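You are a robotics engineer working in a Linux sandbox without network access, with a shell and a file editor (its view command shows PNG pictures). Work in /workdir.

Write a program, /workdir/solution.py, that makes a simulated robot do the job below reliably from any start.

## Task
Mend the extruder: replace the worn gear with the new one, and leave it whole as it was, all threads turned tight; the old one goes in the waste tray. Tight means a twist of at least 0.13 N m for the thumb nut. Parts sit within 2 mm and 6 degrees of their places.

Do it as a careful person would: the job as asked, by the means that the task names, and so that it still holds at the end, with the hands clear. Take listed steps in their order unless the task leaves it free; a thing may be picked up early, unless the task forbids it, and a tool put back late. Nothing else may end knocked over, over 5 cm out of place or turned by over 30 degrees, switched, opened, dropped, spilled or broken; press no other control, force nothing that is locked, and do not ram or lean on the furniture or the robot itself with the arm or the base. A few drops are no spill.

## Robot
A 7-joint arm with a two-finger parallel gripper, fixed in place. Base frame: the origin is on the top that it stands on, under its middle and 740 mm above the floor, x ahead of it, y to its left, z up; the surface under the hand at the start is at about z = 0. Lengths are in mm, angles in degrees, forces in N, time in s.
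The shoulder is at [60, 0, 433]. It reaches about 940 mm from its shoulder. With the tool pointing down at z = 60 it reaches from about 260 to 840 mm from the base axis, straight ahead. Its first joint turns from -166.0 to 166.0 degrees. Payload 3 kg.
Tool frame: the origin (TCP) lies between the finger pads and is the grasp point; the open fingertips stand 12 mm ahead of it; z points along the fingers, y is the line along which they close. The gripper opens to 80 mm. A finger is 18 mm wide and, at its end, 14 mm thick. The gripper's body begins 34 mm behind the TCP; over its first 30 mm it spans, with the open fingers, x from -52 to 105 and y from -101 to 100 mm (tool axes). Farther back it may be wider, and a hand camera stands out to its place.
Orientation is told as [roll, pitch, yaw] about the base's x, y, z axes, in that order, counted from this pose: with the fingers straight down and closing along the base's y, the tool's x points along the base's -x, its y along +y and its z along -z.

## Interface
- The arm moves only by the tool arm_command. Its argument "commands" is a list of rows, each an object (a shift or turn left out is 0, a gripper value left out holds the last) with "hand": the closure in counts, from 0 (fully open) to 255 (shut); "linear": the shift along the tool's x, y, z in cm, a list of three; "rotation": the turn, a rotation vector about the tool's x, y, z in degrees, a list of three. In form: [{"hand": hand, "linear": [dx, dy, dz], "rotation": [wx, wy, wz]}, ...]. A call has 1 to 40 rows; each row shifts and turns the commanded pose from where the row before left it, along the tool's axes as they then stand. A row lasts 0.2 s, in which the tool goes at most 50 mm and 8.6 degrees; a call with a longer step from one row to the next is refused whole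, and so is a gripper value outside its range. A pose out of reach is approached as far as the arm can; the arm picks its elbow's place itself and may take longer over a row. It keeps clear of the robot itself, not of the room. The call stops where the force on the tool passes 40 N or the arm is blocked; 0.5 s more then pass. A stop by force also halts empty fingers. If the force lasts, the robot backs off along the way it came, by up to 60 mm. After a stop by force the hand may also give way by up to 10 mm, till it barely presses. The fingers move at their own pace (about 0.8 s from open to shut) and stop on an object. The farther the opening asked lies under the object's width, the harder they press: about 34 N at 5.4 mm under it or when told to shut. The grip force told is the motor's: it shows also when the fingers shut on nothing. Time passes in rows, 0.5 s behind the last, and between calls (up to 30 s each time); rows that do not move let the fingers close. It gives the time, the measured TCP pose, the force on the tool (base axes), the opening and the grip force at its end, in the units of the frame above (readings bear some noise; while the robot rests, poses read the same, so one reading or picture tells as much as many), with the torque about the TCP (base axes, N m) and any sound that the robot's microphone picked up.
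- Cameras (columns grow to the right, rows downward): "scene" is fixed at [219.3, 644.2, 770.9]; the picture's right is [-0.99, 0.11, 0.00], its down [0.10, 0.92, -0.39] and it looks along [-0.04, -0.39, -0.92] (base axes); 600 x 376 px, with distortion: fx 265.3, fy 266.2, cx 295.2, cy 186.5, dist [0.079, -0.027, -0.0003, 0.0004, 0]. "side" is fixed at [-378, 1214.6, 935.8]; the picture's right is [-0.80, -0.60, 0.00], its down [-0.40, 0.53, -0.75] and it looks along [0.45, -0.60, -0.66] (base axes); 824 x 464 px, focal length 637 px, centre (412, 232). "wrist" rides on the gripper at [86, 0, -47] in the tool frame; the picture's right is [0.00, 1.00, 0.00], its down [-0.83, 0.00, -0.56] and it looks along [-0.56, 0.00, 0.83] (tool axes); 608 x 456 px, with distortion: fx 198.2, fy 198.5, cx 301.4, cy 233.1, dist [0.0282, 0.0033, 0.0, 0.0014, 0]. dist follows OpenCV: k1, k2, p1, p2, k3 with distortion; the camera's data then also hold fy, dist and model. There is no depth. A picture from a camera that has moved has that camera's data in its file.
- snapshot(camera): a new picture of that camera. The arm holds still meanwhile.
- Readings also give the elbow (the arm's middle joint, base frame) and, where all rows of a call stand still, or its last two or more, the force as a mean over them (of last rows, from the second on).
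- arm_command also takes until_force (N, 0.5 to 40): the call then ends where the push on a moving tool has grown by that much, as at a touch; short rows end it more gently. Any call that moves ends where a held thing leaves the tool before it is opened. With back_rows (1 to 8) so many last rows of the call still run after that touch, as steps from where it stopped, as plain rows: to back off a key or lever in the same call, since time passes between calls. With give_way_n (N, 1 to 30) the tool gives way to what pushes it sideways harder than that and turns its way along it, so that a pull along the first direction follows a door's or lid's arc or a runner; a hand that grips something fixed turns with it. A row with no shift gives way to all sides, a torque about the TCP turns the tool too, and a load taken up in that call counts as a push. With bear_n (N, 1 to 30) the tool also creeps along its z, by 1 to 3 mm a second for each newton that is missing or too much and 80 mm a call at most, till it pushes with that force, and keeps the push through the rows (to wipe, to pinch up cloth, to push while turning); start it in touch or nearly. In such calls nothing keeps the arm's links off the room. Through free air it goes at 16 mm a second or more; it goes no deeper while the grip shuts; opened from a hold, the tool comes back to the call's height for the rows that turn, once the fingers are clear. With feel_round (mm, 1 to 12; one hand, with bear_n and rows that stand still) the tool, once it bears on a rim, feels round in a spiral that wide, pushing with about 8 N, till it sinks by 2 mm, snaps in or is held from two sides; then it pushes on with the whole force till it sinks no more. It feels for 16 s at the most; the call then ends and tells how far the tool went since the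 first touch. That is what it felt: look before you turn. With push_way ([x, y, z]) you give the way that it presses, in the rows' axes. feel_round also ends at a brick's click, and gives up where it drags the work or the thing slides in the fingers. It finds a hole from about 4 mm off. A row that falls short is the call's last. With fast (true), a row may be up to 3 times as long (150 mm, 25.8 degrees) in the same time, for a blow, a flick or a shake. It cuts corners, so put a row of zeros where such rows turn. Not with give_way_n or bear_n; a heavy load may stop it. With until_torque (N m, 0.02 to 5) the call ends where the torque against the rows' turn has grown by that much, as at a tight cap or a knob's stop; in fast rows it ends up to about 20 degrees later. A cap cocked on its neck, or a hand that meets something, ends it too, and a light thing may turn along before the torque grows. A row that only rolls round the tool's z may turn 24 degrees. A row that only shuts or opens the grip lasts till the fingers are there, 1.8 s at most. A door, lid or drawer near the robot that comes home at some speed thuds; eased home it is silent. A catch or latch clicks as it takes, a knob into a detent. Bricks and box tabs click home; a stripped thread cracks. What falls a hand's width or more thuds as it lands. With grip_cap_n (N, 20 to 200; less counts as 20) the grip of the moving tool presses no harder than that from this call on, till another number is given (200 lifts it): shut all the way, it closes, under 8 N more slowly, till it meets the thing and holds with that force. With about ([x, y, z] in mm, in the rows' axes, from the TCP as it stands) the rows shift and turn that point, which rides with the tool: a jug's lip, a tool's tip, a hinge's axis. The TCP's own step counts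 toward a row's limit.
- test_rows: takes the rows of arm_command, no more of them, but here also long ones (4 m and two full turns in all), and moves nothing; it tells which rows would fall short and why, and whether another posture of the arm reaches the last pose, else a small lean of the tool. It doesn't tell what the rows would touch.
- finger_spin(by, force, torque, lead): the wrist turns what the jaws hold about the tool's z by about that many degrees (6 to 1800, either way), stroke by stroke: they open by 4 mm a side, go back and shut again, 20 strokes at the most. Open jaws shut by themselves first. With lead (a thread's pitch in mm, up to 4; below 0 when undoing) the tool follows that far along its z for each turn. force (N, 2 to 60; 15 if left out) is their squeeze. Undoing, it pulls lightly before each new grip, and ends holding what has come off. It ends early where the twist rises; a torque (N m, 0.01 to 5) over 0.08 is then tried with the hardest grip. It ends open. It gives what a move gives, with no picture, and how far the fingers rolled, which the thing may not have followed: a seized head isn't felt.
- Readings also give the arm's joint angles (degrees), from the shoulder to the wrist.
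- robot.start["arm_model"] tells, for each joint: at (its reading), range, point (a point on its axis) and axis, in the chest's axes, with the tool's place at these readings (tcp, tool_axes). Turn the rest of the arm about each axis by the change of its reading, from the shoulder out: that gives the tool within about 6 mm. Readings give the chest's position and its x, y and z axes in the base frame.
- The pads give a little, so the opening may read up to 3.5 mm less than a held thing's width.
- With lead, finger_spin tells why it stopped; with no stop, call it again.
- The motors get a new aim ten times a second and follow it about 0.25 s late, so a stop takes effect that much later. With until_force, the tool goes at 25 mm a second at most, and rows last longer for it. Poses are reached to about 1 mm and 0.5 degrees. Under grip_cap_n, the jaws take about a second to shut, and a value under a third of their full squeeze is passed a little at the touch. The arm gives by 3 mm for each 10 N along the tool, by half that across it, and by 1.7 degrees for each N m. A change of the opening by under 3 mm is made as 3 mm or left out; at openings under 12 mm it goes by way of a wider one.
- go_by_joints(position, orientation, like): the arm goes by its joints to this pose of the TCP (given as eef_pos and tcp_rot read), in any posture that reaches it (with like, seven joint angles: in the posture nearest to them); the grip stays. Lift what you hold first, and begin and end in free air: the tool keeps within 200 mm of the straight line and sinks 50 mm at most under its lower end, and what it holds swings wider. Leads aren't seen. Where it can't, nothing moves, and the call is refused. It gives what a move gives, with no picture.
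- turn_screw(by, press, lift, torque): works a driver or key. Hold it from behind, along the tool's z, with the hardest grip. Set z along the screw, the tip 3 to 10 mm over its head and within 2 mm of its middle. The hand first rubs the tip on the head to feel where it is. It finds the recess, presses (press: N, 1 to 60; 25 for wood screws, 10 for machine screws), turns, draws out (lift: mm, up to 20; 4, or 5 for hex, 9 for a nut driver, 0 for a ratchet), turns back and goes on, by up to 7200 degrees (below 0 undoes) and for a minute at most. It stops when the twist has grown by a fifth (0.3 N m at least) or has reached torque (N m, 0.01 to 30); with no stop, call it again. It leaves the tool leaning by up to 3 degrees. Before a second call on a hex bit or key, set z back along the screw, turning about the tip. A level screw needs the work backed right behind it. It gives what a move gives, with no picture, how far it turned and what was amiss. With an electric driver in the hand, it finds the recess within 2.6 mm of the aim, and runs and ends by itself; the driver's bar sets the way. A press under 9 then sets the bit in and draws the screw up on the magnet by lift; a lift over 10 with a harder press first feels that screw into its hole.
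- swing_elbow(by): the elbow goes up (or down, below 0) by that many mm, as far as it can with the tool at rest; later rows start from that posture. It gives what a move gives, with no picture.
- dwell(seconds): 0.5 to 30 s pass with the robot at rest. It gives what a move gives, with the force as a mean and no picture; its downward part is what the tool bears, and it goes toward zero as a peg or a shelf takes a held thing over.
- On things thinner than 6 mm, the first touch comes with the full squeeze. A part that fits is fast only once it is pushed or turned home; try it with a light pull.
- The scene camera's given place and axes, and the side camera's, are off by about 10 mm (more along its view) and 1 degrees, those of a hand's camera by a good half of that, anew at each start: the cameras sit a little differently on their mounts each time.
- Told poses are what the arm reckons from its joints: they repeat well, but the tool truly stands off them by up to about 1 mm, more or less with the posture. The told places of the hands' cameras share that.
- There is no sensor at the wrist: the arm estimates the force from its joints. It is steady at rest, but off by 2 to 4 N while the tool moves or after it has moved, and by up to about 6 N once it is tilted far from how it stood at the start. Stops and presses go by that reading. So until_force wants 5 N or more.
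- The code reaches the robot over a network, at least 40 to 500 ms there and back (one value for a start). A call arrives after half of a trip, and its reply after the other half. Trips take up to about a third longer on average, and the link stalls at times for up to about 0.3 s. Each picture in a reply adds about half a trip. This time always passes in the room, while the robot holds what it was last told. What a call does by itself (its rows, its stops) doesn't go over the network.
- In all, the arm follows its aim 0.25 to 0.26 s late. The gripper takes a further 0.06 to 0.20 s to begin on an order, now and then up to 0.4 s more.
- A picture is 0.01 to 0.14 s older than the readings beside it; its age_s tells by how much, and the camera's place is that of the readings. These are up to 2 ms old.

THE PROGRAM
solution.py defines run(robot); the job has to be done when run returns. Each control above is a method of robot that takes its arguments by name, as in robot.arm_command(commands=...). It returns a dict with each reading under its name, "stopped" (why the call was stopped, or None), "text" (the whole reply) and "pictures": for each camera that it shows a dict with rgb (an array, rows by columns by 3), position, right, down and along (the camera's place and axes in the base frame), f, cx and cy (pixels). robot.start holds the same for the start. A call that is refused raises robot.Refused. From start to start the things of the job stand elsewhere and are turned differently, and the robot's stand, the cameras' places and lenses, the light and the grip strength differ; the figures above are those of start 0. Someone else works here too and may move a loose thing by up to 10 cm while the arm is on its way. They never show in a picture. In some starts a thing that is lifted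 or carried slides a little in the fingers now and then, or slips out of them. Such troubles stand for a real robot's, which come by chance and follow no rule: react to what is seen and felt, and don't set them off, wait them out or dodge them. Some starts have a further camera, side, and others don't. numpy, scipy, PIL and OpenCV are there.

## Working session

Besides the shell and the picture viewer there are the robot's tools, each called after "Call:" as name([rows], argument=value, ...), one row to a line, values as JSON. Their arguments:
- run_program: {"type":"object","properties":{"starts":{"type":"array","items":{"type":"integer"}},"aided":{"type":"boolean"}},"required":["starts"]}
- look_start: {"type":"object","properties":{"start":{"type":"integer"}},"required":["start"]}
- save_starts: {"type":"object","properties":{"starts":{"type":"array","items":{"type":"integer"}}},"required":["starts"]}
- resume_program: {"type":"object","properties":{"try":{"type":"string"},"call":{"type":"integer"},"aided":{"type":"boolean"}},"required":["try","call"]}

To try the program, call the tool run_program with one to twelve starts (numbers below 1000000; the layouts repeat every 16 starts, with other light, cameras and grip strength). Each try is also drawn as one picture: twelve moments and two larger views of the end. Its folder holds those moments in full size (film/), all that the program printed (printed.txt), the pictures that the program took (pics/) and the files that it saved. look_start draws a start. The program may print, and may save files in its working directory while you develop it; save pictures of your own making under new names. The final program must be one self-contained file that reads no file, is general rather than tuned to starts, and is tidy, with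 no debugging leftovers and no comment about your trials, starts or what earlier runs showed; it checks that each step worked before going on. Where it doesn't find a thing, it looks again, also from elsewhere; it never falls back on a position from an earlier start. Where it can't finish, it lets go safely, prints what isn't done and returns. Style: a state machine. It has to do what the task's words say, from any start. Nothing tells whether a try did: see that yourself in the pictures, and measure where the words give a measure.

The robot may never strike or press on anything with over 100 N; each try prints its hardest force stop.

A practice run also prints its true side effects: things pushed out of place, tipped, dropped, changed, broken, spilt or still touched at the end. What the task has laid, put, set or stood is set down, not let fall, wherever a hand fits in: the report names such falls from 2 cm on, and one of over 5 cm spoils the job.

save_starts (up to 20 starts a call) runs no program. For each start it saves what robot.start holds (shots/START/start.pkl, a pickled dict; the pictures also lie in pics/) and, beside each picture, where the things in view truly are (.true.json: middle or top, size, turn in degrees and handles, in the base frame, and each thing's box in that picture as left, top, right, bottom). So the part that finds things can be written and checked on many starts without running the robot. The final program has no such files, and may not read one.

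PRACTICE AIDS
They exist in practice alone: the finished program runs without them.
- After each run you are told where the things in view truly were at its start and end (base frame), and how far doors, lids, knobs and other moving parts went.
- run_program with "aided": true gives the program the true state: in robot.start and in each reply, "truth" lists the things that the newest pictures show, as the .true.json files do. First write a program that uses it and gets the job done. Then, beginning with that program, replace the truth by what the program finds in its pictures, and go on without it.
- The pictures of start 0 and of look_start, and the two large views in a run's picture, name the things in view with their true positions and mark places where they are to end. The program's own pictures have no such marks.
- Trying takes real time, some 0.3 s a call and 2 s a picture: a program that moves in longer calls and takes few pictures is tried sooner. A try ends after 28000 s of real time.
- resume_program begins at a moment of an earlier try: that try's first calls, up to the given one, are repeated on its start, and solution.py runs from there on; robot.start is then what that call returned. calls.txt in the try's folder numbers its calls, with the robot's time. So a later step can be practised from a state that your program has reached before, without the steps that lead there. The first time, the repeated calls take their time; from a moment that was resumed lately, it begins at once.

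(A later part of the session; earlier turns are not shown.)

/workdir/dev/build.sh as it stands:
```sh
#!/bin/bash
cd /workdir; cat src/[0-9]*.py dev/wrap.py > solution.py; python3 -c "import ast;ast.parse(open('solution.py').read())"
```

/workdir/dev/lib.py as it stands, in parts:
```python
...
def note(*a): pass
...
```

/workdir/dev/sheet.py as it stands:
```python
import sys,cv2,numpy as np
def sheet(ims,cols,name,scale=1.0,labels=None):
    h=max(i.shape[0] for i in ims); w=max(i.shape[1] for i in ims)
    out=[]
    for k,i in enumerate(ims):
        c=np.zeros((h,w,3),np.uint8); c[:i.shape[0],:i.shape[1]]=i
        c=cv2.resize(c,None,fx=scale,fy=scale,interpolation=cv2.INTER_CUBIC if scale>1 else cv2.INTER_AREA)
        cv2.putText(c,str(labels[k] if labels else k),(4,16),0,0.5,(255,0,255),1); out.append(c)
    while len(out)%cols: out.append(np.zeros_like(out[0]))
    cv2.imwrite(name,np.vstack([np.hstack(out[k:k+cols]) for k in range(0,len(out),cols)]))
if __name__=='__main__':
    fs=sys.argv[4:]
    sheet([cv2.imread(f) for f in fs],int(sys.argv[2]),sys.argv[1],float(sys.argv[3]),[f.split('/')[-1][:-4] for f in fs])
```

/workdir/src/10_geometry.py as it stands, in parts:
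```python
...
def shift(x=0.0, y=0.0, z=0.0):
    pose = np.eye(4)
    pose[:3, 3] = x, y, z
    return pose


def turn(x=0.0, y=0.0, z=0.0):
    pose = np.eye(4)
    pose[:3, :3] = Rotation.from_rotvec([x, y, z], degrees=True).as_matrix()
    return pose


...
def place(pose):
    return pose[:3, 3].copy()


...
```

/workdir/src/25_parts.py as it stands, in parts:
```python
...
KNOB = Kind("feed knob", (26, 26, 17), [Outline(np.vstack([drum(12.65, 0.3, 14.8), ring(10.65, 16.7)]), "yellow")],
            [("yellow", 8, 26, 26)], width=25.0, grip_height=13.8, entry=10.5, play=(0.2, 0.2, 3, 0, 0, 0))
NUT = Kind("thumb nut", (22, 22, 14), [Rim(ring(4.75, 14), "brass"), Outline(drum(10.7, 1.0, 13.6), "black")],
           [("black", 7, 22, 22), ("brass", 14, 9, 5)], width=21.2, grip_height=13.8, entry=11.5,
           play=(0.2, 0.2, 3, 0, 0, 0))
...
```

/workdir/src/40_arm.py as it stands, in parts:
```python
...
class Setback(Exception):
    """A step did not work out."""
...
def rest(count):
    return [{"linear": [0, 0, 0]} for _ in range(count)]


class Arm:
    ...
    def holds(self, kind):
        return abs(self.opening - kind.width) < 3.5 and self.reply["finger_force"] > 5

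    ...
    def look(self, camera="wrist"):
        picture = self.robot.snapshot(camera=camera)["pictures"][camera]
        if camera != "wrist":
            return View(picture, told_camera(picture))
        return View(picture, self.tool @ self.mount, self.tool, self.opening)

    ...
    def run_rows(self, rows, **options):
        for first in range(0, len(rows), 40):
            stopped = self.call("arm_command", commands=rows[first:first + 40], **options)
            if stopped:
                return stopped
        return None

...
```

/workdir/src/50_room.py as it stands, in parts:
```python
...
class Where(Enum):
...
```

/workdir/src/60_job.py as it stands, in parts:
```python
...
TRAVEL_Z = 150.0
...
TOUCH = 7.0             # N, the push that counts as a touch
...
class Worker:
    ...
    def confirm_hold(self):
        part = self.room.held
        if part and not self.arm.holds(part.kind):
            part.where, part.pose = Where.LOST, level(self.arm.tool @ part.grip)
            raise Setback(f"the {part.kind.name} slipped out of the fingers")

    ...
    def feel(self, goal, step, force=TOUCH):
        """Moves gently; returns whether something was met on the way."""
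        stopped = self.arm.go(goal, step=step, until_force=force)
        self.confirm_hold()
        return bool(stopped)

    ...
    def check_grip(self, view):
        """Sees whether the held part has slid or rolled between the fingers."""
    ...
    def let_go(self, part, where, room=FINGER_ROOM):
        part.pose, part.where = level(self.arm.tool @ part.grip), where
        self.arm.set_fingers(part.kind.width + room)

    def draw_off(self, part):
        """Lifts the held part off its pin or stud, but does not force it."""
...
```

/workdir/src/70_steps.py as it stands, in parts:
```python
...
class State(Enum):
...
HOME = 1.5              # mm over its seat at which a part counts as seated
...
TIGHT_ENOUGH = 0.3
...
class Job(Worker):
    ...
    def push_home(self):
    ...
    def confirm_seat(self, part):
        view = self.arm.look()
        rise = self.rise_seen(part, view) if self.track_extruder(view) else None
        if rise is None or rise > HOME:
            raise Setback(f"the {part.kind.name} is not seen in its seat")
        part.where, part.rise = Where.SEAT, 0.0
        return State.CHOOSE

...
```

```bash
cd /workdir; cat src/70_steps.py; cat dev/lib.py; cat dev/cut.sh
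```

```text
# ---------------------------------------------------------------- the state machine

class State(Enum):
    SURVEY = auto()
    CHOOSE = auto()
    SEEK = auto()
    TAKE_HOLD = auto()
    UNSCREW = auto()
    LIFT_OFF = auto()
    PARK = auto()
    DISCARD = auto()
    PICK_UP = auto()
    LINE_UP = auto()
    PUSH_HOME = auto()
    SCREW_ON = auto()
    TIGHTEN = auto()
    INSPECT = auto()
    RECOVER = auto()
    GIVE_UP = auto()
    END = auto()


MOST_SETBACKS = 6       # in one step with one part
MOST_STEPS = 400
HOME = 1.5              # mm over its seat at which a part counts as seated
TIGHT = 0.2             # N m; the 0.13 that is asked for, and the reading's noise
TIGHT_ENOUGH = 0.3
SURVEY_PLACES = [OVERVIEW, (0, 0, 210, 90), (0, 0, 160, 90), (0, 0, 160, 270), (60, 0, 160, 180), (0, 0, 160, 180)]


class Job(Worker):
    """Each state is a method of its name that does one step with self.part and returns the next state."""

    def __init__(self, robot):
        super().__init__(robot)
        self.part = None
        self.surveyed = False
        self.setbacks = Counter()

    def run(self):
        state = State.SURVEY
        for steps in itertools.count():
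            if state is State.END:
                return
            note(f"== {state.name} {self.part.kind.name if self.part else ''}")
            try:
                state = self.give_up() if steps > MOST_STEPS else getattr(self, state.name.lower())()
            except (Setback, self.arm.robot.Refused) as setback:
                print(f"{state.name}: {setback}")
                note(f"!! {setback}")
                self.setbacks[state, self.part] += 1
                state = State.RECOVER if self.setbacks[state, self.part] < MOST_SETBACKS else State.GIVE_UP

    # ---- getting to know the workplace

    def first_sight(self):
        """The extruder's rough pose: from the pictures at the start, or else from a look round."""
        arm = self.arm
        views = [View(picture, told_camera(picture), arm.tool if name == "wrist" else None)
                 for name, picture in arm.robot.start["pictures"].items() if not self.setbacks]
        self.rise(OVERVIEW_Z)
        for bearing in (60, 20, 100, -20, -60, None):
            pose, score = best_of(find_whole_extruder(view) for view in views)
            if score > 0.65:
                return pose
            if bearing is not None:
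                self.move(shift(*SHOULDER) @ turn(z=bearing) @ pointing_down((400, 0, OVERVIEW_Z), 0))
                views = [arm.look(), arm.look("scene")]
        raise Setback("the extruder was not found")

    def survey(self):
        """Looks at the extruder from several sides, which also shows how the hand camera really sits."""
        arm, room = self.arm, self.room
        arm.mount = arm.told_mount
        room.extruder = self.first_sight()
        shapes, views = room.extruder_shapes(), []
        for lookout in SURVEY_PLACES:
            views.append(self.look_from(lookout))
            guess, _ = find_whole_extruder(views[-1])
            sighting, _ = fit(views[-1:], shapes, guess, (15, 15, 15, 2, 2, 6), (16, 8, 4, 2))
            mount, pose = calibrate(views, shapes, [room.extruder] * (len(views) - 1) + [sighting], arm.told_mount)
            if min(agreement([view], shapes, pose) for view in views) < GOOD_FIT:
                raise Setback("the pictures do not agree on where the extruder is")
            arm.mount, room.extruder = mount, pose
            self.track_leaflet(views[0])
        note("calibrated", room.extruder, [round(agreement([view], shapes, room.extruder), 2) for view in views])
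        if not self.track_tray(views[0]):
            self.look_for(self.track_tray, "waste tray")
        self.spot(room.new, views[0])
        self.surveyed = True
        return State.CHOOSE

    def due_part(self):
        """The part whose turn it is: off from the knob down, then on again in the leaflet's order."""
        room = self.room
        for part in room.parts:
            if part.where is Where.LOST or (part.where is Where.LYING and place(part.pose)[2] > 30):
                return part
        if room.worn.mounted:
            return next(part for part in room.parts if part.mounted)
        if room.worn.where is not Where.TRAY:
            return room.worn
        return next((part for part in (room.new, room.cover, *room.nuts, room.knob) if part.where is not Where.SEAT), None)

    def choose(self):
        room, due = self.room, self.due_part()
        self.part = part = room.held or due
        if part is None:
            return State.INSPECT
        if part.where is not Where.HAND:
            return {Where.LOST: State.SEEK, Where.LYING: State.PICK_UP}.get(part.where, State.TAKE_HOLD)
        if part is room.worn:
            return State.DISCARD
        return State.LINE_UP if part is due and not part.regrip else State.PARK

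    def seek(self):
        """Finds a part that fell or was moved; it may also have dropped onto its pin or stud."""
        part, room = self.part, self.room

        def seen(view):
            rise = self.rise_seen(part, view) if apart(part.pose, room.extruder @ part.seat) < 60 else None
            if rise is not None:
                part.where, part.rise = Where.LOOSE, rise
            elif self.spot(part, view) and part is room.worn and TRAY_FLOOR.moved(room.tray).bears(part.pose, 0):
                part.where = Where.TRAY
            return part.where is not Where.LOST

        if not seen(self.arm.look()):
            self.look_for(seen, part.kind.name)
        return State.CHOOSE

    # ---- taking apart

    def take_hold(self):
        """Brings the open fingers round a mounted part; all but a nut are then gripped."""
        part, room = self.part, self.room
        view = self.hover_over_extruder(pointing_down((*place(part.seat)[:2], TRAVEL_Z), 180), part.kind.width + FINGER_ROOM)
        rise = self.rise_seen(part, view)
        if part.where is Where.LOOSE:
            if rise is None:
                part.where, part.pose = Where.LOST, room.extruder @ part.seat
                raise Setback(f"the {part.kind.name} is not where it was left")
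            part.rise = rise
        pose = room.pose_of(part)
        self.descend(pointing_down(place(pose) + [0, 0, part.kind.grip_height], self.work_yaw))
        if part.kind is NUT:
            return State.UNSCREW if room.worn.mounted else State.SCREW_ON
        self.close_on(part, pose)
        return State.LIFT_OFF if room.worn.mounted or part is room.worn else State.PUSH_HOME

    def centre_on_nut(self, nut):
        """With the fingers open round a nut: sees how high it stands, and sets the tool on its axis."""
        view = self.arm.look()
        if not self.track_extruder(view):
            raise Setback("the extruder was not found")
        rise = self.rise_seen(nut, view)
        nut.rise = nut.rise if rise is None else rise
        grip = place(self.room.pose_of(nut)) + [0, 0, NUT.grip_height]
        self.move(pointing_down(grip, heading(self.arm.tool)), until_force=15)

    def spin(self, nut, degrees, **options):
        """Turns a nut along its thread of 1 mm pitch. Returns why that stopped early, or None."""
        nut.where = Where.LOOSE
        squeeze = 60 if self.setbacks[State.UNSCREW, nut] else 30
        stopped = self.arm.call("finger_spin", by=degrees, lead=math.copysign(1, degrees), force=squeeze, **options)
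        nut.rise = max(nut.rise - self.arm.reply.get("fingers rolled", 0) / 360, 0)
        return stopped

    def unscrew(self):
        nut = self.part
        for _ in range(5):
            self.spin(nut, -900)
            if self.arm.holds(NUT):
                self.close_on(nut, shift(z=-NUT.grip_height) @ upright(place(self.arm.tool)))
                return State.LIFT_OFF
            self.centre_on_nut(nut)
        raise Setback("the thumb nut does not come off")

    def lift_off(self):
        self.draw_off(self.part)
        return State.CHOOSE

    def park(self):
        part = self.part
        goal = self.parking_pose(part)
        self.travel(shift(z=50) @ goal)
        pose = goal @ part.grip
        self.check_grip(self.arm.look())
        self.set_down(pose @ inverse(part.grip))
        self.let_go(part, Where.LYING)
        self.rise(70)
        if not self.spot(part, self.arm.look()):
            part.where = Where.LOST
        return State.CHOOSE

    def discard(self):
        part, room = self.part, self.room
        expected = room.tray
        self.travel(shift(z=70) @ self.tray_pose(part))
        if not self.track_tray(self.arm.look()):
            self.look_for(self.track_tray, "waste tray")
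            return State.DISCARD
        if apart(expected, room.tray) > 10:
            return State.DISCARD
        self.set_down(self.tray_pose(part))
        self.let_go(part, Where.LOST, room=10)
        self.rise(110)
        if self.shows_worn_gear_in_tray(self.arm.look()):
            part.where = Where.TRAY
        return State.CHOOSE

    def shows_worn_gear_in_tray(self, view):
        if not self.track_tray(view):
            return False
        floor = apply(self.room.tray, box(np.arange(-54, 55, 3), np.arange(-45, 46, 3), (15,)))
        area = 9 * float(view.share(floor[view.shows(floor)], "beige").sum())
        note(f"    beige in tray {area:.0f}")
        return area > 600

    # ---- putting together

    def pick_up(self):
        part = self.part
        expected, goal = part.pose, self.grasp_pose(part)
        self.travel(shift(z=45) @ goal, part.kind.width + FINGER_ROOM)
        if not self.spot(part, self.arm.look()):
            part.where = Where.LOST
            return State.CHOOSE
        goal = part.pose @ inverse(expected) @ goal
        if length(place(expected) - place(part.pose)) > 8 or self.room_for_hand(goal, part, place(part.pose)[2]) < 1:
            return State.PICK_UP
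        self.descend(goal)
        self.close_on(part, part.pose)
        part.regrip = tilt(goal @ DOWN) > 5 or place(part.pose)[2] > 1
        return State.CHOOSE

    def line_up(self):
        """Brings the held part to just over its pin or stud, and corrects that by what is seen there."""
        part, room = self.part, self.room
        goal = self.seated_pose(part)
        aside = -50 if part.kind is COVER else 0
        self.check_grip(self.hover_over_extruder(shift(y=aside, z=TRAVEL_Z - place(goal)[2]) @ goal))
        goal = room.extruder @ self.seated_pose(part)
        self.travel(shift(z=TRAVEL_Z - place(goal)[2]) @ goal)
        self.descend(shift(z=part.kind.entry + 6) @ goal)
        view = self.arm.look()
        if not self.track_extruder(view) or apart(goal, room.extruder @ self.seated_pose(part)) > 6:
            raise Setback("the extruder was moved")
        self.check_grip(view)
        self.feel(shift(z=part.kind.entry + 2) @ room.extruder @ self.seated_pose(part), step=2)
        return State.PUSH_HOME

    def push_home(self):
        arm, part, kind = self.arm, self.part, self.part.kind
        goal = self.room.extruder @ self.seated_pose(part)

        def rise():
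            part.rise = max(place(arm.tool)[2] - place(goal)[2], 0)
            note(f"    rise {part.rise:.1f}")
            return part.rise

        def push(force=TOUCH):
            self.feel(shift(z=-rise() - 0.4 * force) @ arm.tool, step=1.5, force=force)

        push()
        entered = 8.5 if kind in (NUT, KNOB) else HOME
        if rise() > entered:
            arm.run_rows(rest(3), bear_n=10, feel_round=4)
            self.confirm_hold()
        for twist_by in (5, -10, 12) if kind.toothed else ():
            if HOME < rise() < 16:
                self.feel(shift(z=3) @ arm.tool, step=1.5)
                self.feel(arm.tool @ turn(z=twist_by), step=1.5)
                push()
        for force in (24, 34) if kind is KNOB else ():
            if HOME < rise() <= entered:
                push(force)
        if rise() > (entered if kind is NUT else HOME):
            self.draw_off(part)
            part.regrip = True
            raise Setback(f"the {kind.name} did not go on")
        if kind is NUT:
            return State.SCREW_ON
        self.let_go(part, Where.LOOSE)
        self.rise(TRAVEL_Z)
        return self.confirm_seat(part)

    def confirm_seat(self, part):
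        view = self.arm.look()
        rise = self.rise_seen(part, view) if self.track_extruder(view) else None
        if rise is None or rise > HOME:
            raise Setback(f"the {part.kind.name} is not seen in its seat")
        part.where, part.rise = Where.SEAT, 0.0
        return State.CHOOSE

    def screw_on(self):
        nut = self.part
        for _ in range(6):
            stopped = self.spin(nut, 900, torque=TIGHT)
            self.centre_on_nut(nut)
            if stopped and nut.rise < HOME:
                return State.TIGHTEN
        raise Setback("the thumb nut does not go down its thread")

    def tighten(self):
        """Turns on with the hardest grip, and reads the twist against that of the empty hand."""
        arm, nut = self.arm, self.part

        def roll():
            arm.run_rows([{"rotation": [0, 0, 2]} for _ in range(2)])
            return arm.reply["torque"][2]

        self.move(pointing_down(place(arm.tool), self.work_yaw + 40), until_force=15)
        self.centre_on_nut(nut)
        idle = np.mean([roll() for _ in range(4)])
        arm.set_fingers(0)
        twists = [0.0]
        while arm.holds(NUT) and max(twists) < TIGHT_ENOUGH and len(twists) < 14:
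            twists.append(roll() - idle)
        note(f"    twist {np.round(twists, 2)}")
        arm.set_fingers(NUT.width + 14)
        if max(twists) < TIGHT:
            raise Setback("the thumb nut is not tight yet")
        nut.where, nut.rise = Where.SEAT, 0.0
        self.rise(TRAVEL_Z)
        return State.CHOOSE

    def inspect(self):
        """Sees that all is in its place, and takes the hand away."""
        room = self.room
        unseen = [room.knob, *room.nuts, room.cover]
        for x, y, yaw in ((0, 0, 180), (-50, 0, 180), (50, 0, 180), (0, 0, 90)):
            if unseen:
                view = self.hover_over_extruder(pointing_down((x, y, TRAVEL_Z), yaw), opening=80)
                rises = [self.rise_seen(part, view) for part in unseen]
                unseen = [part for part, rise in zip(unseen, rises) if rise is None or rise > HOME]
        if not self.shows_worn_gear_in_tray(self.look_from(OVERVIEW)):
            room.worn.where = Where.LOST
            return State.CHOOSE
        for part in unseen:
            print(f"Not confirmed: the {part.kind.name} in its seat.")
        print("The new gear is in, the extruder is together again and the worn gear is in the waste tray.")
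        return State.END

    # ---- when something goes wrong

    def recover(self):
        if self.part and not self.room.held:
            self.arm.set_fingers(self.part.kind.width + FINGER_ROOM)
        self.rise(TRAVEL_Z)
        return State.CHOOSE if self.surveyed else State.SURVEY

    def give_up(self):
        """Puts down what is held, takes the hand away and tells what is left to do."""
        room = self.room
        self.part = room.held or self.part
        for step in (self.recover, self.put_away, lambda: self.rise(OVERVIEW_Z)):
            try:
                step()
            except (Setback, self.arm.robot.Refused) as setback:
                print(f"GIVE_UP: {setback}")
        for part in room.parts:
            if part.where is not (Where.TRAY if part is room.worn else Where.SEAT):
                print(f"Not done: the {part.kind.name} is not {'in the waste tray' if part is room.worn else 'fitted'}.")
        return State.END

    def put_away(self):
        if self.room.held:
            self.park()


def run(robot):
    Job(robot).run()
import sys,glob,pickle,time
sys.path.insert(0,'/workdir/dev')
from sheet import sheet
for f in sorted(glob.glob('/workdir/src/[0-9]*.py')): exec(compile(open(f).read(),f,'exec'))
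np.set_printoptions(precision=2, suppress=True, linewidth=200)
def toview(x,mount=np.eye(4)):
    T=shift(*x['p']); T[:3,:3]=x['R']
    return View(x['pic'],T,x['w'],mount)
def load(d): return pickle.load(open(d+'/shots.pkl','rb'))
def tpose(x,name,k=0):
    o=[o for o in x['truth'] if o['name']==name][k]
    return upright((*o['centre'][:2],0),o['yaw'])
def draw(view,shapes,pose,scale=2,reach=2,crop=None,hiders=(),hand=True,im=None):
    if im is None:
        im=np.clip(view.rgb[...,::-1]*170,0,255).astype(np.uint8)
        im=cv2.resize(im,None,fx=scale,fy=scale,interpolation=cv2.INTER_CUBIC)
    def px(uv): return tuple(int(v) for v in np.round((uv+0.5)*scale-0.5))
    for s in shapes:
        P,n=contour(view,s,pose)
        for uv in view.project(apply(pose,P)): cv2.circle(im,px(uv),1,(255,0,255) if s.colour else (255,255,0),-1)
    if hand:
        for s in view.hand():
            P,n=contour(view,s,np.eye(4))
            for uv in view.project(P): cv2.circle(im,px(uv),0,(255,255,0),-1)
    m=match(view,shapes,pose,reach,hiders)
    for uv,g in zip(m[2],edge_gaps(view,m,pose)): cv2.circle(im,px(uv),1,(0,255,0) if abs(g)<1.2 else (0,0,255),-1)
    if crop is not None:
        c=np.array(px(view.project(crop[0]))); h=crop[1]
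        im=cv2.copyMakeBorder(im,h,h,h,h,0); c=np.clip(c,0,[im.shape[1]-2*h,im.shape[0]-2*h]); im=im[c[1]:c[1]+2*h,c[0]:c[0]+2*h]
    return im
def note(*a): pass
def shots(run):
    out={}
    with open(f'/workdir/runs/{run}/shots.bin','rb') as f:
        while True:
            try: x=pickle.load(f)
            except EOFError: break
            out[x['n']]=x
    return out
def sview(x):
    pic=dict(x['pic']); pic['rgb']=cv2.imdecode(pic['rgb'],1)
    return View(pic,x['tool']@x['mount'],x['tool'],x['w']) if x['cam']=='wrist' else View(pic,told_camera(pic))
def sroom(x):
    r=Room(); st=x['room']; r.extruder,r.leaflet,r.tray=st['extruder'],st['leaflet'],st['tray']
    for p,(w,pose,grip,rise) in zip(r.parts,st['parts']): p.where,p.pose,p.grip,p.rise=Where[{"THREAD":"LOOSE","TABLE":"LYING"}.get(w,w)],pose,grip,rise
    return r
def tr(x,name): return [o for o in x['truth'] or [] if o['name']==name]
def toview(x,mount=np.eye(4)):
    T=shift(*x['p']); T[:3,:3]=x['R']
    return View(x['pic'],told_camera(x['pic'])@mount,T,x['w'])
#!/bin/bash
# dev/cut.sh run from to : compact log lines between call numbers
awk -v a=$2 -v b=$3 '/^#/{n=substr($1,2)+0} n>=a && n<=b' /workdir/runs/$1/log.txt | grep -v '^#[0-9]* look *$' | sed -e 's/ Tz [-0-9.]*//' -e 's/STOP the force on the tool changed.\{0,28\}/TOUCH/' -e 's/  */ /g' | cut -c1-${4:-200}
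```

```bash
cd /workdir; for r in 017_start14 017_start8 017_start4; do echo "--- $r"; awk '/== PUSH_HOME feed knob/{p=1} /== INSPECT/{p=0} p' runs/$r/log.txt | sed -e 's/ Tz [-0-9.]*//' -e 's/STOP the force on the tool changed.\{0,28\}/TOUCH/' -e 's/  */ /g' | cut -c1-230 | head -40; done; grep -h twist runs/017*/log.txt
```

```text
--- 017_start14
== PUSH_HOME feed knob
 rise 12.9
#249 arm 14 7.0 t1069 p 133.4 458.6 118.3 r 0.2 0.4 90.4 F 0.3 -1.0 0.0 w 25.0 39.6 STOP stopped in row 5: the force on the tool changed by as much a knob[(133,459,113,-90,1)]
 rise 8.7
#250 arm 3 10 4 t1072 p 133.6 458.6 110.8 r 0.1 0.2 90.4 F -0.5 -1.6 4.2 w 25.0 39.3 STOP stopped in row 3: it sank and bears again, or is held from t {'the tool went since the first touch': [0.0, -0.4, -7.4]} knob[(133,459,106,-9
 rise 1.2
 rise 1.2
 rise 1.2
#251 arm 3 t1074 p 133.6 458.6 110.9 r 0.1 0.2 90.4 F -0.3 -0.4 -0.3 w 47.2 0.0 
#252 arm 5 t1076 p 133.7 458.4 149.3 r 0.1 0.2 90.4 F -1.6 -0.7 -0.6 w 47.2 0.0 
#253 look 
 track [133.77 474.18 -0.03] -89.9 0.81
 on axis feed knob 1.7296431027801304 0.99
!! the feed knob is not seen in its seat
== RECOVER feed knob
#254 arm 3 t1077 p 133.7 458.4 149.3 r 0.1 0.2 90.4 F -1.6 -0.7 -0.6 w 47.2 0.1 
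== CHOOSE feed knob
== TAKE_HOLD feed knob
#255 arm 4 t1078 p 133.6 458.3 150.3 r 0.1 0.2 90.4 F -1.3 -0.8 -0.5 w 47.2 0.0 
#256 look 
 track [133.64 474.11 -0.01] -89.8 0.81
 on axis feed knob 1.5935033789588289 1.00
#257 arm 10 10 t1082 p 133.4 458.4 116.6 r 0.2 -0.2 89.9 F -0.8 -0.3 -0.3 w 47.2 0.0 
#258 arm 5 10 t1083 p 133.8 457.8 111.7 r -0.3 -0.3 89.9 F -0.1 0.1 -0.1 w 47.2 0.0 
#259 arm 3 t1085 p 133.7 457.9 111.6 r -0.3 -0.3 89.9 F -0.5 0.2 0.0 w 25.0 39.2 knob[(134,459,106,-90,0)]
 grip feed knob [-0.13 0. 14.01] lean [0.3 0.3] yaw -179.7 1
== PUSH_HOME feed knob
 rise 1.6
#260 arm 6 7.0 t1086 p 133.7 458.0 111.6 r -0.3 -0.3 89.9 F -0.3 -0.2 1.0 w 25.0 39.5 STOP stopped in row 3: the force on the tool changed by as much a 
 rise 1.6
 rise 1.6
 rise 1.6
#261 arm 11 24 t1088 p 133.5 457.6 109.8 r -0.4 -0.4 89.9 F -0.7 -0.1 -0.3 w 25.0 39.0 STOP stopped in row 9: the force on the tool changed by as much a {'heard': 'snap'} nut[(133,540,102,24,0),(133,408,102,54,0)] knob[(133,459,10
 rise 0.0
 rise 0.0
#262 arm 3 t1090 p 133.5 457.6 109.8 r -0.4 -0.4 89.9 F -0.3 0.1 -0.2 w 47.2 0.1 knob[(133,458,105,-90,0)]
#263 arm 5 t1091 p 133.6 457.6 150.2 r -0.4 -0.4 89.9 F -0.7 0.6 0.2 w 47.2 0.1 
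#264 look 
 track [133.67 474.32 0.06] -89.8 0.84
 on axis feed knob 0.10791331549127392 1.00
--- 017_start8
== PUSH_HOME feed knob
 rise 12.2
#289 arm 14 7.0 t1094 p 281.9 457.9 117.9 r -0.1 -0.2 59.9 F -0.7 0.0 2.6 w 25.1 29.7 STOP stopped in row 5: the force on the tool changed by as much a knob[(282,458,113,-90,0)]
 rise 8.0
 rise 8.0
 rise 8.0
#290 arm 15 24 t1097 p 281.8 458.4 109.0 r -0.1 -0.3 60.0 F -6.8 -8.0 23.5 w 25.1 30.4 {'heard': 'snap'} knob[(282,459,105,-90,0)]
 rise 0.0
 rise 0.0
#291 arm 3 t1099 p 281.8 458.4 108.9 r 0.0 -0.3 59.9 F -1.1 0.4 1.7 w 47.1 0.0 
#292 arm 5 t1100 p 282.2 458.4 141.0 r 0.0 -0.3 59.9 F -0.4 1.2 2.3 w 47.1 0.0 
#293 look 
 track [281.68 474.39 0.2 ] -90.0 0.69
 on axis feed knob -0.1870329635537189 0.86
== CHOOSE feed knob
--- 017_start4
== PUSH_HOME feed knob
 rise 12.4
#292 arm 14 7.0 t1136 p 283.2 508.7 119.1 r 0.1 0.0 59.4 F 0.4 -1.1 0.3 w 25.0 37.8 STOP stopped in row 6: the force on the tool changed by as much a knob[(283,508,113,-91,0)]
 rise 8.5
 rise 8.5
 rise 8.5
#293 arm 16 24 t1139 p 283.2 509.1 117.8 r 0.1 0.0 59.4 F 1.1 0.7 -1.8 w 25.0 36.7 STOP stopped in row 9: the force on the tool changed by as much a knob[(283,509,113,-91,10)]
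 rise 7.2
 rise 7.2
#294 arm 17 34 t1143 p 282.5 508.8 108.0 r 0.0 0.0 59.4 F 0.8 -1.1 1.1 w 25.0 36.6 STOP stopped in row 16: the force on the tool changed by as much knob[(282,507,105,-91,2)] extruder[(277,523,53,-91,0)]
 rise 0.0
#295 arm 3 t1144 p 282.5 508.8 108.0 r 0.0 0.0 59.4 F 0.8 0.2 -0.4 w 47.2 0.1 {'heard': 'snap'} knob[(282,507,104,-91,0)]
#296 arm 5 t1146 p 282.9 509.1 150.0 r 0.0 0.0 59.4 F 0.6 -0.4 1.0 w 47.2 0.1 
#297 look 
 track [281.96 523.27 0.05] -90.5 0.73
 on axis feed knob -0.2875646205156528 0.93
== CHOOSE feed knob
#177 fin 0 900 1.0 30 0.2 t809 p 133.6 408.1 109.4 r 0.1 0.4 110.4 F 0.0 -0.5 0.5 Tz 0.12 w 33.9 0.0 STOP the twist at the wrist rose to the torque asked for {'fingers rolled': 369.0, 'strokes': 5} new[(133,493,75,-157,0)] nut[(134,408,102,66,0)]
    twist [0.   0.02 0.26 0.28 0.26 0.45]
#217 fin 0 900 1.0 30 0.2 t1024 p 133.4 539.9 109.6 r -0.1 0.0 113.0 F -0.1 -1.4 0.1 Tz 0.39 w 32.8 0.1 STOP the twist at the wrist rose to the torque asked for {'fingers rolled': 375.0, 'strokes': 5} cover[(133,475,91,-90,0)] nut[(133,540,102,38,0),(133,408,102,54,0)]
    twist [0.   0.15 0.14 0.14 0.2  0.44]
#220 fin 0 900 1.0 30 0.2 t880 p 282.0 457.5 109.0 r -0.2 0.4 113.9 F -0.1 -1.3 -2.2 Tz -0.18 w 33.8 0.2 STOP the twist at the wrist rose to the torque asked for {'fingers rolled': 390.0, 'strokes': 5} nut[(282,457,102,68,0)] extruder[(277,523,53,-91,0)]
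    twist [0.   0.21 0.14 0.23 0.14 0.22 0.37]
#260 fin 0 900 1.0 30 0.2 t1090 p 282.7 588.9 109.2 r -0.1 0.0 120.5 F 0.1 -1.6 0.5 Tz -0.17 w 33.8 0.1 STOP the twist at the wrist rose to the torque asked for {'fingers rolled': 371.0, 'strokes': 5} cover[(282,524,91,-90,0)] nut[(283,589,102,44,0)] extruder[(277,523,53,-90,0)]
    twist [0.   0.27 0.19 0.26 0.22 0.3 ]
#178 fin 0 900 1.0 30 0.2 t785 p 282.3 407.9 109.5 r -0.2 0.0 118.2 F 0.5 0.5 0.7 Tz -0.14 w 33.8 0.1 STOP the twist at the wrist rose to the torque asked for {'fingers rolled': 390.0, 'strokes': 5} new[(282,492,75,53,0)] nut[(282,408,102,73,0)] extruder[(277,474,53,-90,0)]
    twist [ 0.    0.24  0.19  0.23  0.29  0.17  0.11  0.11  0.21  0.15 -0.    0.19  0.33]
#224 fin 0 900 1.0 30 0.2 t998 p 282.1 540.1 110.4 r 0.3 0.3 127.0 F -1.5 0.7 1.1 Tz -0.12 w 33.8 0.1 STOP the twist at the wrist rose to the torque asked for {'fingers rolled': 359.0, 'strokes': 5} nut[(282,540,102,55,0)]
    twist [ 0.   -0.07  0.   -0.02  0.13  0.12  0.14 -0.07  0.03 -0.08 -0.07 -0.11 -0.11  0.06]
#256 fin 0 900 1.0 30 0.2 t1047 p 281.8 541.0 109.6 r 0.1 0.3 88.1 F -0.5 -0.1 1.6 Tz -0.08 w 33.1 0.1 STOP the twist at the wrist rose to the torque asked for {'fingers rolled': 1.0, 'strokes': 2} nut[(282,541,102,49,0),(282,409,102,55,0)] extruder[(277,475,53,-90,0)]
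    twist [0.   0.22 0.21 0.28 0.24 0.23 0.32]
#176 fin 0 900 1.0 30 0.2 t828 p 232.6 408.1 109.8 r 0.1 0.3 115.1 F -2.0 -1.2 1.9 Tz -0.09 w 33.8 0.0 STOP the twist at the wrist rose to the torque asked for {'fingers rolled': 390.0, 'strokes': 5} nut[(233,408,102,70,0)]
    twist [0.   0.12 0.3  0.29 0.24 0.34]
#215 fin 0 900 1.0 30 0.2 t1053 p 232.1 540.0 109.3 r 0.2 0.1 86.9 F 0.5 0.6 1.5 Tz -0.08 w 33.8 0.0 STOP the twist at the wrist rose to the torque asked for {'fingers rolled': 514.0, 'strokes': 6} new[(232,492,75,-83,0)] nut[(232,540,102,-78,0)] extruder[(227,474,53,-90,0)]
    twist [0.   0.32]
```

```bash
cd /workdir; awk '/== LINE_UP new gear/{p=1} /== PICK_UP gear cover/{p=0} p' runs/017_start4/log.txt | sed -e 's/ Tz [-0-9.]*//' -e 's/STOP the force on the tool changed.\{0,28\}/TOUCH/' -e 's/  */ /g' | cut -c1-200 | head -70
```

```text
== LINE_UP new gear
#147 arm 8 t594 p 326.8 309.3 150.2 r 0.2 0.0 43.0 F 1.2 -1.7 0.8 w 24.5 36.6 new[(327,310,136,-64,0)]
#148 arm 11 t597 p 282.9 542.9 149.4 r 0.3 0.1 84.6 F 0.0 -2.1 0.3 w 24.5 36.8 new[(283,543,135,-22,0)]
#149 look 
 track [282.94 525.19 0.14] -90.2 0.77
 held new gear [-0.21 -0. 24.09] lean [-0.2 0. ] yaw -47.3 0.86
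#150 arm 8 10 t600 p 282.7 542.6 128.1 r 0.3 0.1 84.6 F 0.7 -2.0 0.0 w 24.5 37.0 new[(283,543,114,-22,0)]
#151 arm 5 10 t602 p 283.2 543.5 123.2 r -0.1 -0.1 84.6 F -0.3 -3.0 0.0 w 24.5 37.3 new[(283,544,109,-22,0)]
#152 look 
 track [282.99 525.15 0.14] -90.2 0.73
 held new gear [-0.2 0.03 24.32] lean [-0.2 0. ] yaw -47.2 0.85
#153 arm 6 7.0 t604 p 283.4 542.6 118.5 r 0.3 0.1 84.6 F 0.1 -2.2 0.2 w 24.1 36.4 new[(283,543,98,-21,0)]
== PUSH_HOME new gear
 rise 30.0
#154 arm 25 7.0 t608 p 283.2 542.9 95.5 r 0.3 0.1 84.6 F -0.9 -1.2 -0.7 w 24.1 37.1 STOP stopped in row 19: the force on the tool changed by as much new[(283,543,75,-21,0)]
 rise 7.0
#155 arm 3 10 4 t615 p 283.3 541.7 95.5 r 0.4 -0.6 84.0 F 0.7 -1.8 0.1 w 24.1 37.1 STOP stopped in row 3: it sank and bears again, or is held from t {'the tool went since the first touch': [0.1, -1.5,
 rise 7.0
#156 arm 5 7.0 t616 p 283.0 541.6 98.0 r 0.4 -0.6 84.0 F 0.1 -1.2 -1.2 w 24.1 36.9 new[(283,542,77,-21,0)]
#157 arm 4 7.0 t618 p 283.5 541.7 98.4 r 0.3 -0.7 79.4 F 1.3 -1.1 -1.9 w 24.1 37.1 new[(284,542,78,-26,0)]
 rise 9.9
#158 arm 12 7.0 t620 p 283.7 541.9 97.1 r 0.2 -0.7 79.6 F 1.0 -1.2 -0.9 w 24.1 37.5 STOP stopped in row 4: the force on the tool changed by as much a new[(284,542,76,-26,0)]
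 rise 8.6
#159 arm 5 7.0 t621 p 283.7 541.6 98.8 r 0.4 -0.6 79.2 F 0.3 -1.5 -6.2 w 24.1 36.5 new[(284,542,78,-26,1)]
#160 arm 5 7.0 t623 p 283.0 542.2 101.3 r 0.5 -0.5 87.9 F -1.4 -1.9 2.9 w 24.1 37.0 new[(283,542,81,-19,1)]
 rise 12.8
#161 arm 14 7.0 t624 p 282.9 542.4 99.9 r 0.6 -0.6 87.9 F -0.1 -0.6 1.2 w 24.1 36.8 STOP stopped in row 5: the force on the tool changed by as much a new[(283,542,79,-19,1)]
 rise 11.4
#162 arm 5 7.0 t626 p 283.0 541.8 100.5 r 0.4 -0.9 88.5 F -0.2 -2.5 1.3 w 24.1 37.5 STOP stopped in row 3: the force on the tool changed by as much a new[(283,542,80,-19,1)]
#163 arm 5 7.0 t627 p 283.7 542.3 100.5 r 0.4 -0.9 77.4 F 2.8 0.0 -0.7 w 24.1 37.0 new[(284,542,80,-26,1)]
 rise 12.0
#164 arm 13 7.0 t629 p 283.6 542.4 99.8 r 0.3 -0.8 77.6 F 1.5 -1.0 0.6 w 24.1 37.4 STOP stopped in row 4: the force on the tool changed by as much a new[(284,542,79,-26,0)]
 rise 11.3
#165 arm 11 12 t630 p 283.7 542.0 101.5 r 0.7 -1.1 76.6 F 1.2 -1.2 0.5 w 24.1 36.9 STOP stopped in row 3: the force on the tool changed by as much a new[(283,542,81,-26,1)]
#166 arm 4 7.0 t631 p 283.2 542.3 99.2 r 0.3 -0.7 77.2 F 0.7 -1.7 0.9 w 24.1 37.8 new[(283,542,78,-25,0)]
#167 arm 3 t633 p 282.9 542.3 99.1 r 0.3 -0.7 77.2 F -0.2 -1.6 0.4 w 47.2 0.0 new[(283,542,75,-25,0)]
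!! the new gear is stuck
== RECOVER new gear
#168 arm 3 t634 p 282.9 542.4 99.1 r 0.3 -0.7 77.2 F -0.2 -1.5 0.4 w 47.2 0.1 
#169 arm 5 t636 p 282.5 542.6 149.4 r 0.3 -0.7 77.2 F -0.5 -1.3 0.1 w 47.2 0.1 
== CHOOSE new gear
== TAKE_HOLD new gear
#170 arm 5 t637 p 283.5 543.5 151.0 r -0.2 -0.1 89.7 F 1.3 -0.6 -0.6 w 47.2 0.1 
#171 arm 4 t639 p 282.8 543.1 149.9 r 0.3 0.1 90.2 F 0.9 -2.2 -0.6 w 47.2 0.1 
#172 look 
 track [283.09 524.19 -0.04] -90.4 0.69
 on axis new gear 0.08735050965471203 0.69
#173 arm 15 10 t644 p 283.5 541.4 93.7 r -0.2 0.0 89.7 F -0.1 -0.4 -0.4 w 47.2 0.0 
#174 arm 5 10 t645 p 283.1 542.2 88.7 r -0.1 0.1 89.2 F 0.8 -0.5 0.5 w 47.2 0.2 
#175 arm 3 t647 p 283.2 542.2 88.7 r -0.1 0.1 89.2 F 0.5 -0.7 1.0 w 24.8 36.4 new[(283,542,75,-24,0)]
 grip new gear [-0.03 0. 24.65] lean [ 0.1 -0.1] yaw -172.1 1
== PUSH_HOME new gear
 rise 0.1
#176 arm 5 7.0 t648 p 283.3 542.6 88.7 r -0.1 0.1 89.2 F 0.0 -0.8 0.7 w 24.8 37.4 STOP stopped in row 3: the force on the tool changed by as much a 
 rise 0.1
 rise 0.1
 rise 0.1
 rise 0.1
 rise 0.1
#177 arm 3 t650 p 283.3 542.6 88.6 r -0.1 0.1 89.2 F 0.2 -0.5 0.3 w 47.0 0.1 
#178 arm 6 t651 p 283.2 542.8 150.0 r -0.1 0.1 89.2 F 0.6 -0.9 -0.1 w 47.0 0.0 
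#179 look 
 track [282.93 523.92 0.2 ] -90.3 0.7
 on axis new gear -0.21855112796222187 0.80
== CHOOSE new gear
```

```bash
cd /workdir; python3 - <<'E'
import re
p='src/70_steps.py'; s=open(p).read()
a=s.index("    def push_home(self):"); b=s.index("    def confirm_seat(self, part):")
s=s[:a]+'''    def push_home(self):
        arm, part, kind = self.arm, self.part, self.part.kind
        entered = NUT_STARTED if kind is NUT else HOME

        def rise():
            part.rise = max(place(arm.tool @ part.grip)[2] - place(self.room.extruder @ part.seat)[2], 0)
            note(f"    rise {part.rise:.1f}")
            return part.rise

        def push(force=TOUCH):
            self.feel(shift(z=-rise() - 0.4 * force) @ arm.tool, step=1.5, force=force)

        push()
        if rise() > entered:
            self.check_grip(arm.look())
        if rise() > entered:
            arm.run_rows(rest(3), bear_n=10, feel_round=4)
            self.confirm_hold()
        for twist_by in (5, -10, 12) if kind.toothed else ():
            if HOME < rise() < 16:
                self.feel(shift(z=3) @ arm.tool, step=1.5)
                self.feel(arm.tool @ turn(z=twist_by), step=1.5)
                push()
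        if kind is KNOB and rise() < kind.entry - 1:
            push(24)
            if rise() > HOME / 2:
                push(34)
        if rise() > entered:
            self.draw_off(part)
            part.regrip = True
            raise Setback(f"the {kind.name} did not go on")
        if kind is NUT:
            return State.SCREW_ON
        self.let_go(part, Where.LOOSE)
        self.rise(TRAVEL_Z)
        return self.confirm_seat(part)

'''+s[b:]
s=s.replace('''TIGHT = 0.2 ''','''NUT_STARTED = 8.5       # mm over its seat at which a nut has found its stud
TIGHT = 0.2 ''').replace("TIGHT_ENOUGH = 0.3","TIGHT_ENOUGH = 0.28")
s=s.replace('''        twists = [0.0]
        while arm.holds(NUT) and max(twists) < TIGHT_ENOUGH and len(twists) < 14:
''','''        twists = [0.0, 0.0]
        while arm.holds(NUT) and len(twists) < 15 and (len(twists) < 6 or sorted(twists)[-2] < TIGHT_ENOUGH):
''')
open(p,'w').write(s)
E
bash dev/build.sh
```

```text
(no output)
```

Call:
run_program(starts=[16,17,18,19,21,23])

```text
start 16: the program ran to its end; ended at 1074 s after 276 calls; force stops 0; side effects: none; picture: runs/018_start16/film.png
truly, at the start (base frame, mm): new gear middle [220.0, 251.0, 11.0], turned 8.0 degrees; gear cover middle [234.0, 525.0, 91.0], turned -90.0 degrees; thumb nut middle [234.0, 591.0, 102.0], turned -90.0 degrees; thumb nut middle [234.0, 459.0, 102.0], turned -90.0 degrees; feed knob middle [234.0, 509.0, 105.0], turned -90.0 degrees; worn gear middle [234.0, 543.0, 75.0], turned -82.0 degrees; scrap top [264.0, 775.0, 4.0], turned -90.0 degrees; geared extruder middle [229.0, 525.0, 53.0], turned -90.0 degrees; leaflet middle [463.0, 469.0, 133.0], turned -88.0 degrees
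truly, at the end (base frame, mm): new gear middle [233.0, 543.0, 75.0], turned 23.0 degrees; gear cover middle [232.0, 525.0, 91.0], turned -90.0 degrees; thumb nut middle [233.0, 590.0, 102.0], turned 45.0 degrees; thumb nut middle [233.0, 458.0, 102.0], turned 48.0 degrees; feed knob middle [233.0, 508.0, 105.0], turned -91.0 degrees; worn gear middle [255.0, 753.0, 15.0], turned -80.0 degrees; scrap top [264.0, 775.0, 4.0], turned -90.0 degrees; geared extruder middle [228.0, 524.0, 53.0], turned -90.0 degrees; leaflet middle [463.0, 469.0, 133.0], turned -88.0 degrees; waste tray middle [264.0, 775.0, 13.0], turned -90.0 degrees
The new gear is in, the extruder is together again and the worn gear is in the waste tray.

start 17: the program ran to its end; ended at 1109 s after 291 calls; force stops 0; side effects: none; picture: runs/018_start17/film.png
truly, at the start (base frame, mm): new gear middle [306.0, 122.0, 11.0], turned 108.0 degrees; gear cover middle [501.0, 170.0, 91.0], turned -135.0 degrees; thumb nut middle [548.0, 217.0, 102.0], turned -135.0 degrees; thumb nut middle [455.0, 124.0, 102.0], turned -135.0 degrees; feed knob middle [490.0, 159.0, 105.0], turned -135.0 degrees; worn gear middle [514.0, 183.0, 75.0], turned -128.0 degrees; scrap top [699.0, 326.0, 4.0], turned -135.0 degrees; geared extruder middle [498.0, 174.0, 53.0], turned -135.0 degrees; waste tray middle [699.0, 326.0, 13.0], turned -135.0 degrees; leaflet middle [611.0, -65.0, 133.0], turned -138.0 degrees
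truly, at the end (base frame, mm): new gear middle [510.0, 184.0, 75.0], turned 113.0 degrees; gear cover middle [497.0, 171.0, 91.0], turned -134.0 degrees; thumb nut middle [543.0, 218.0, 102.0], turned -2.0 degrees; thumb nut middle [451.0, 123.0, 102.0], turned 8.0 degrees; feed knob middle [486.0, 159.0, 105.0], turned -134.0 degrees; worn gear middle [700.0, 326.0, 15.0], turned -127.0 degrees; scrap top [699.0, 326.0, 4.0], turned -135.0 degrees; geared extruder middle [493.0, 174.0, 53.0], turned -134.0 degrees; leaflet middle [611.0, -65.0, 133.0], turned -138.0 degrees; waste tray middle [699.0, 326.0, 13.0], turned -135.0 degrees
TIGHTEN: the thumb nut is not tight yet
The new gear is in, the extruder is together again and the worn gear is in the waste tray.

start 18: the program ran to its end; ended at 1062 s after 275 calls; force stops 0; side effects: none; picture: runs/018_start18/film.png
truly, at the start (base frame, mm): new gear middle [-1.0, 390.0, 11.0], turned 79.0 degrees; gear cover middle [184.0, 525.0, 91.0], turned -90.0 degrees; thumb nut middle [184.0, 591.0, 102.0], turned -90.0 degrees; thumb nut middle [184.0, 459.0, 102.0], turned -90.0 degrees; feed knob middle [184.0, 509.0, 105.0], turned -90.0 degrees; worn gear middle [184.0, 543.0, 75.0], turned -82.0 degrees; scrap top [214.0, 775.0, 4.0], turned -90.0 degrees; leaflet middle [384.0, 415.0, 133.0], turned -87.0 degrees; geared extruder middle [179.0, 525.0, 53.0], turned -90.0 degrees
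truly, at the end (base frame, mm): new gear middle [183.0, 543.0, 75.0], turned 82.0 degrees; gear cover middle [183.0, 525.0, 91.0], turned -90.0 degrees; thumb nut middle [183.0, 590.0, 102.0], turned 36.0 degrees; thumb nut middle [183.0, 458.0, 102.0], turned 40.0 degrees; feed knob middle [183.0, 508.0, 105.0], turned -89.0 degrees; worn gear middle [207.0, 752.0, 15.0], turned -80.0 degrees; scrap top [214.0, 774.0, 4.0], turned -90.0 degrees; geared extruder middle [178.0, 524.0, 53.0], turned -90.0 degrees; leaflet middle [384.0, 415.0, 133.0], turned -87.0 degrees; waste tray middle [214.0, 774.0, 13.0], turned -90.0 degrees
PARK: the thumb nut slipped out of the fingers
The new gear is in, the extruder is together again and the worn gear is in the waste tray.

start 19: the program ran to its end; ended at 1078 s after 270 calls; force stops 0; side effects: none; picture: runs/018_start19/film.png
truly, at the start (base frame, mm): new gear middle [138.0, 349.0, 11.0], turned -145.0 degrees; gear cover middle [134.0, 525.0, 91.0], turned -90.0 degrees; thumb nut middle [134.0, 591.0, 102.0], turned -90.0 degrees; thumb nut middle [134.0, 459.0, 102.0], turned -90.0 degrees; feed knob middle [134.0, 509.0, 105.0], turned -90.0 degrees; worn gear middle [134.0, 543.0, 75.0], turned -82.0 degrees; scrap top [164.0, 775.0, 4.0], turned -90.0 degrees; geared extruder middle [129.0, 525.0, 53.0], turned -90.0 degrees
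truly, at the end (base frame, mm): new gear middle [132.0, 543.0, 75.0], turned -141.0 degrees; gear cover middle [133.0, 525.0, 91.0], turned -89.0 degrees; thumb nut middle [132.0, 590.0, 102.0], turned 88.0 degrees; thumb nut middle [134.0, 458.0, 102.0], turned 50.0 degrees; feed knob middle [133.0, 508.0, 105.0], turned -89.0 degrees; worn gear middle [161.0, 760.0, 15.0], turned -82.0 degrees; scrap top [164.0, 775.0, 4.0], turned -90.0 degrees; geared extruder middle [128.0, 524.0, 53.0], turned -89.0 degrees; leaflet middle [380.0, 569.0, 133.0], turned -92.0 degrees; waste tray middle [164.0, 775.0, 13.0], turned -90.0 degrees
The new gear is in, the extruder is together again and the worn gear is in the waste tray.

start 21: the program ran to its end; ended at 1047 s after 263 calls; force stops 0; side effects: none; picture: runs/018_start21/film.png
truly, at the start (base frame, mm): new gear middle [285.0, 88.0, 11.0], turned 94.0 degrees; gear cover middle [466.0, 206.0, 91.0], turned -135.0 degrees; thumb nut middle [513.0, 252.0, 102.0], turned -135.0 degrees; thumb nut middle [419.0, 159.0, 102.0], turned -135.0 degrees; feed knob middle [455.0, 194.0, 105.0], turned -135.0 degrees; worn gear middle [479.0, 219.0, 75.0], turned -128.0 degrees; scrap top [664.0, 361.0, 4.0], turned -135.0 degrees; leaflet middle [704.0, 62.0, 133.0], turned -136.0 degrees; geared extruder middle [462.0, 209.0, 53.0], turned -135.0 degrees; waste tray middle [664.0, 361.0, 13.0], turned -135.0 degrees
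truly, at the end (base frame, mm): new gear middle [478.0, 219.0, 75.0], turned 98.0 degrees; gear cover middle [465.0, 207.0, 91.0], turned -135.0 degrees; thumb nut middle [512.0, 253.0, 102.0], turned 0.0 degrees; thumb nut middle [418.0, 160.0, 102.0], turned 3.0 degrees; feed knob middle [454.0, 195.0, 105.0], turned -135.0 degrees; worn gear middle [664.0, 361.0, 15.0], turned -127.0 degrees; scrap top [664.0, 361.0, 4.0], turned -135.0 degrees; geared extruder middle [461.0, 210.0, 53.0], turned -135.0 degrees; leaflet middle [704.0, 62.0, 133.0], turned -136.0 degrees; waste tray middle [664.0, 361.0, 13.0], turned -135.0 degrees
The new gear is in, the extruder is together again and the worn gear is in the waste tray.

start 23: the program ran to its end; ended at 2960 s after 308 calls; force stops 0; side effects: none; picture: runs/018_start23/film.png
truly, at the start (base frame, mm): new gear middle [243.0, 357.0, 11.0], turned -107.0 degrees; gear cover middle [234.0, 525.0, 91.0], turned -90.0 degrees; thumb nut middle [234.0, 591.0, 102.0], turned -90.0 degrees; thumb nut middle [234.0, 459.0, 102.0], turned -90.0 degrees; feed knob middle [234.0, 509.0, 105.0], turned -90.0 degrees; worn gear middle [234.0, 543.0, 75.0], turned -83.0 degrees; scrap top [264.0, 775.0, 4.0], turned -90.0 degrees; leaflet middle [439.0, 432.0, 133.0], turned -93.0 degrees
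truly, at the end (base frame, mm): new gear middle [234.0, 543.0, 75.0], turned -112.0 degrees; gear cover middle [234.0, 525.0, 91.0], turned -90.0 degrees; thumb nut middle [39.0, 606.0, 7.0], turned 87.0 degrees; thumb nut middle [234.0, 458.0, 103.0], turned -80.0 degrees; feed knob middle [40.0, 526.0, 9.0], turned -90.0 degrees; worn gear middle [256.0, 751.0, 15.0], turned -82.0 degrees; scrap top [264.0, 774.0, 4.0], turned -90.0 degrees; geared extruder middle [229.0, 525.0, 53.0], turned -90.0 degrees; leaflet middle [439.0, 432.0, 133.0], turned -93.0 degrees
PARK: the thumb nut slipped out of the fingers
SCREW_ON: the thumb nut does not go down its thread
SCREW_ON: the thumb nut does not go down its thread
SCREW_ON: the thumb nut does not go down its thread
SCREW_ON: the thumb nut does not go down its thread
SCREW_ON: the thumb nut does not go down its thread
SCREW_ON: the thumb nut does not go down its thread
Not done: the feed knob is not fitted.
Not done: the thumb nut is not fitted.
Not done: the thumb nut is not fitted.
```

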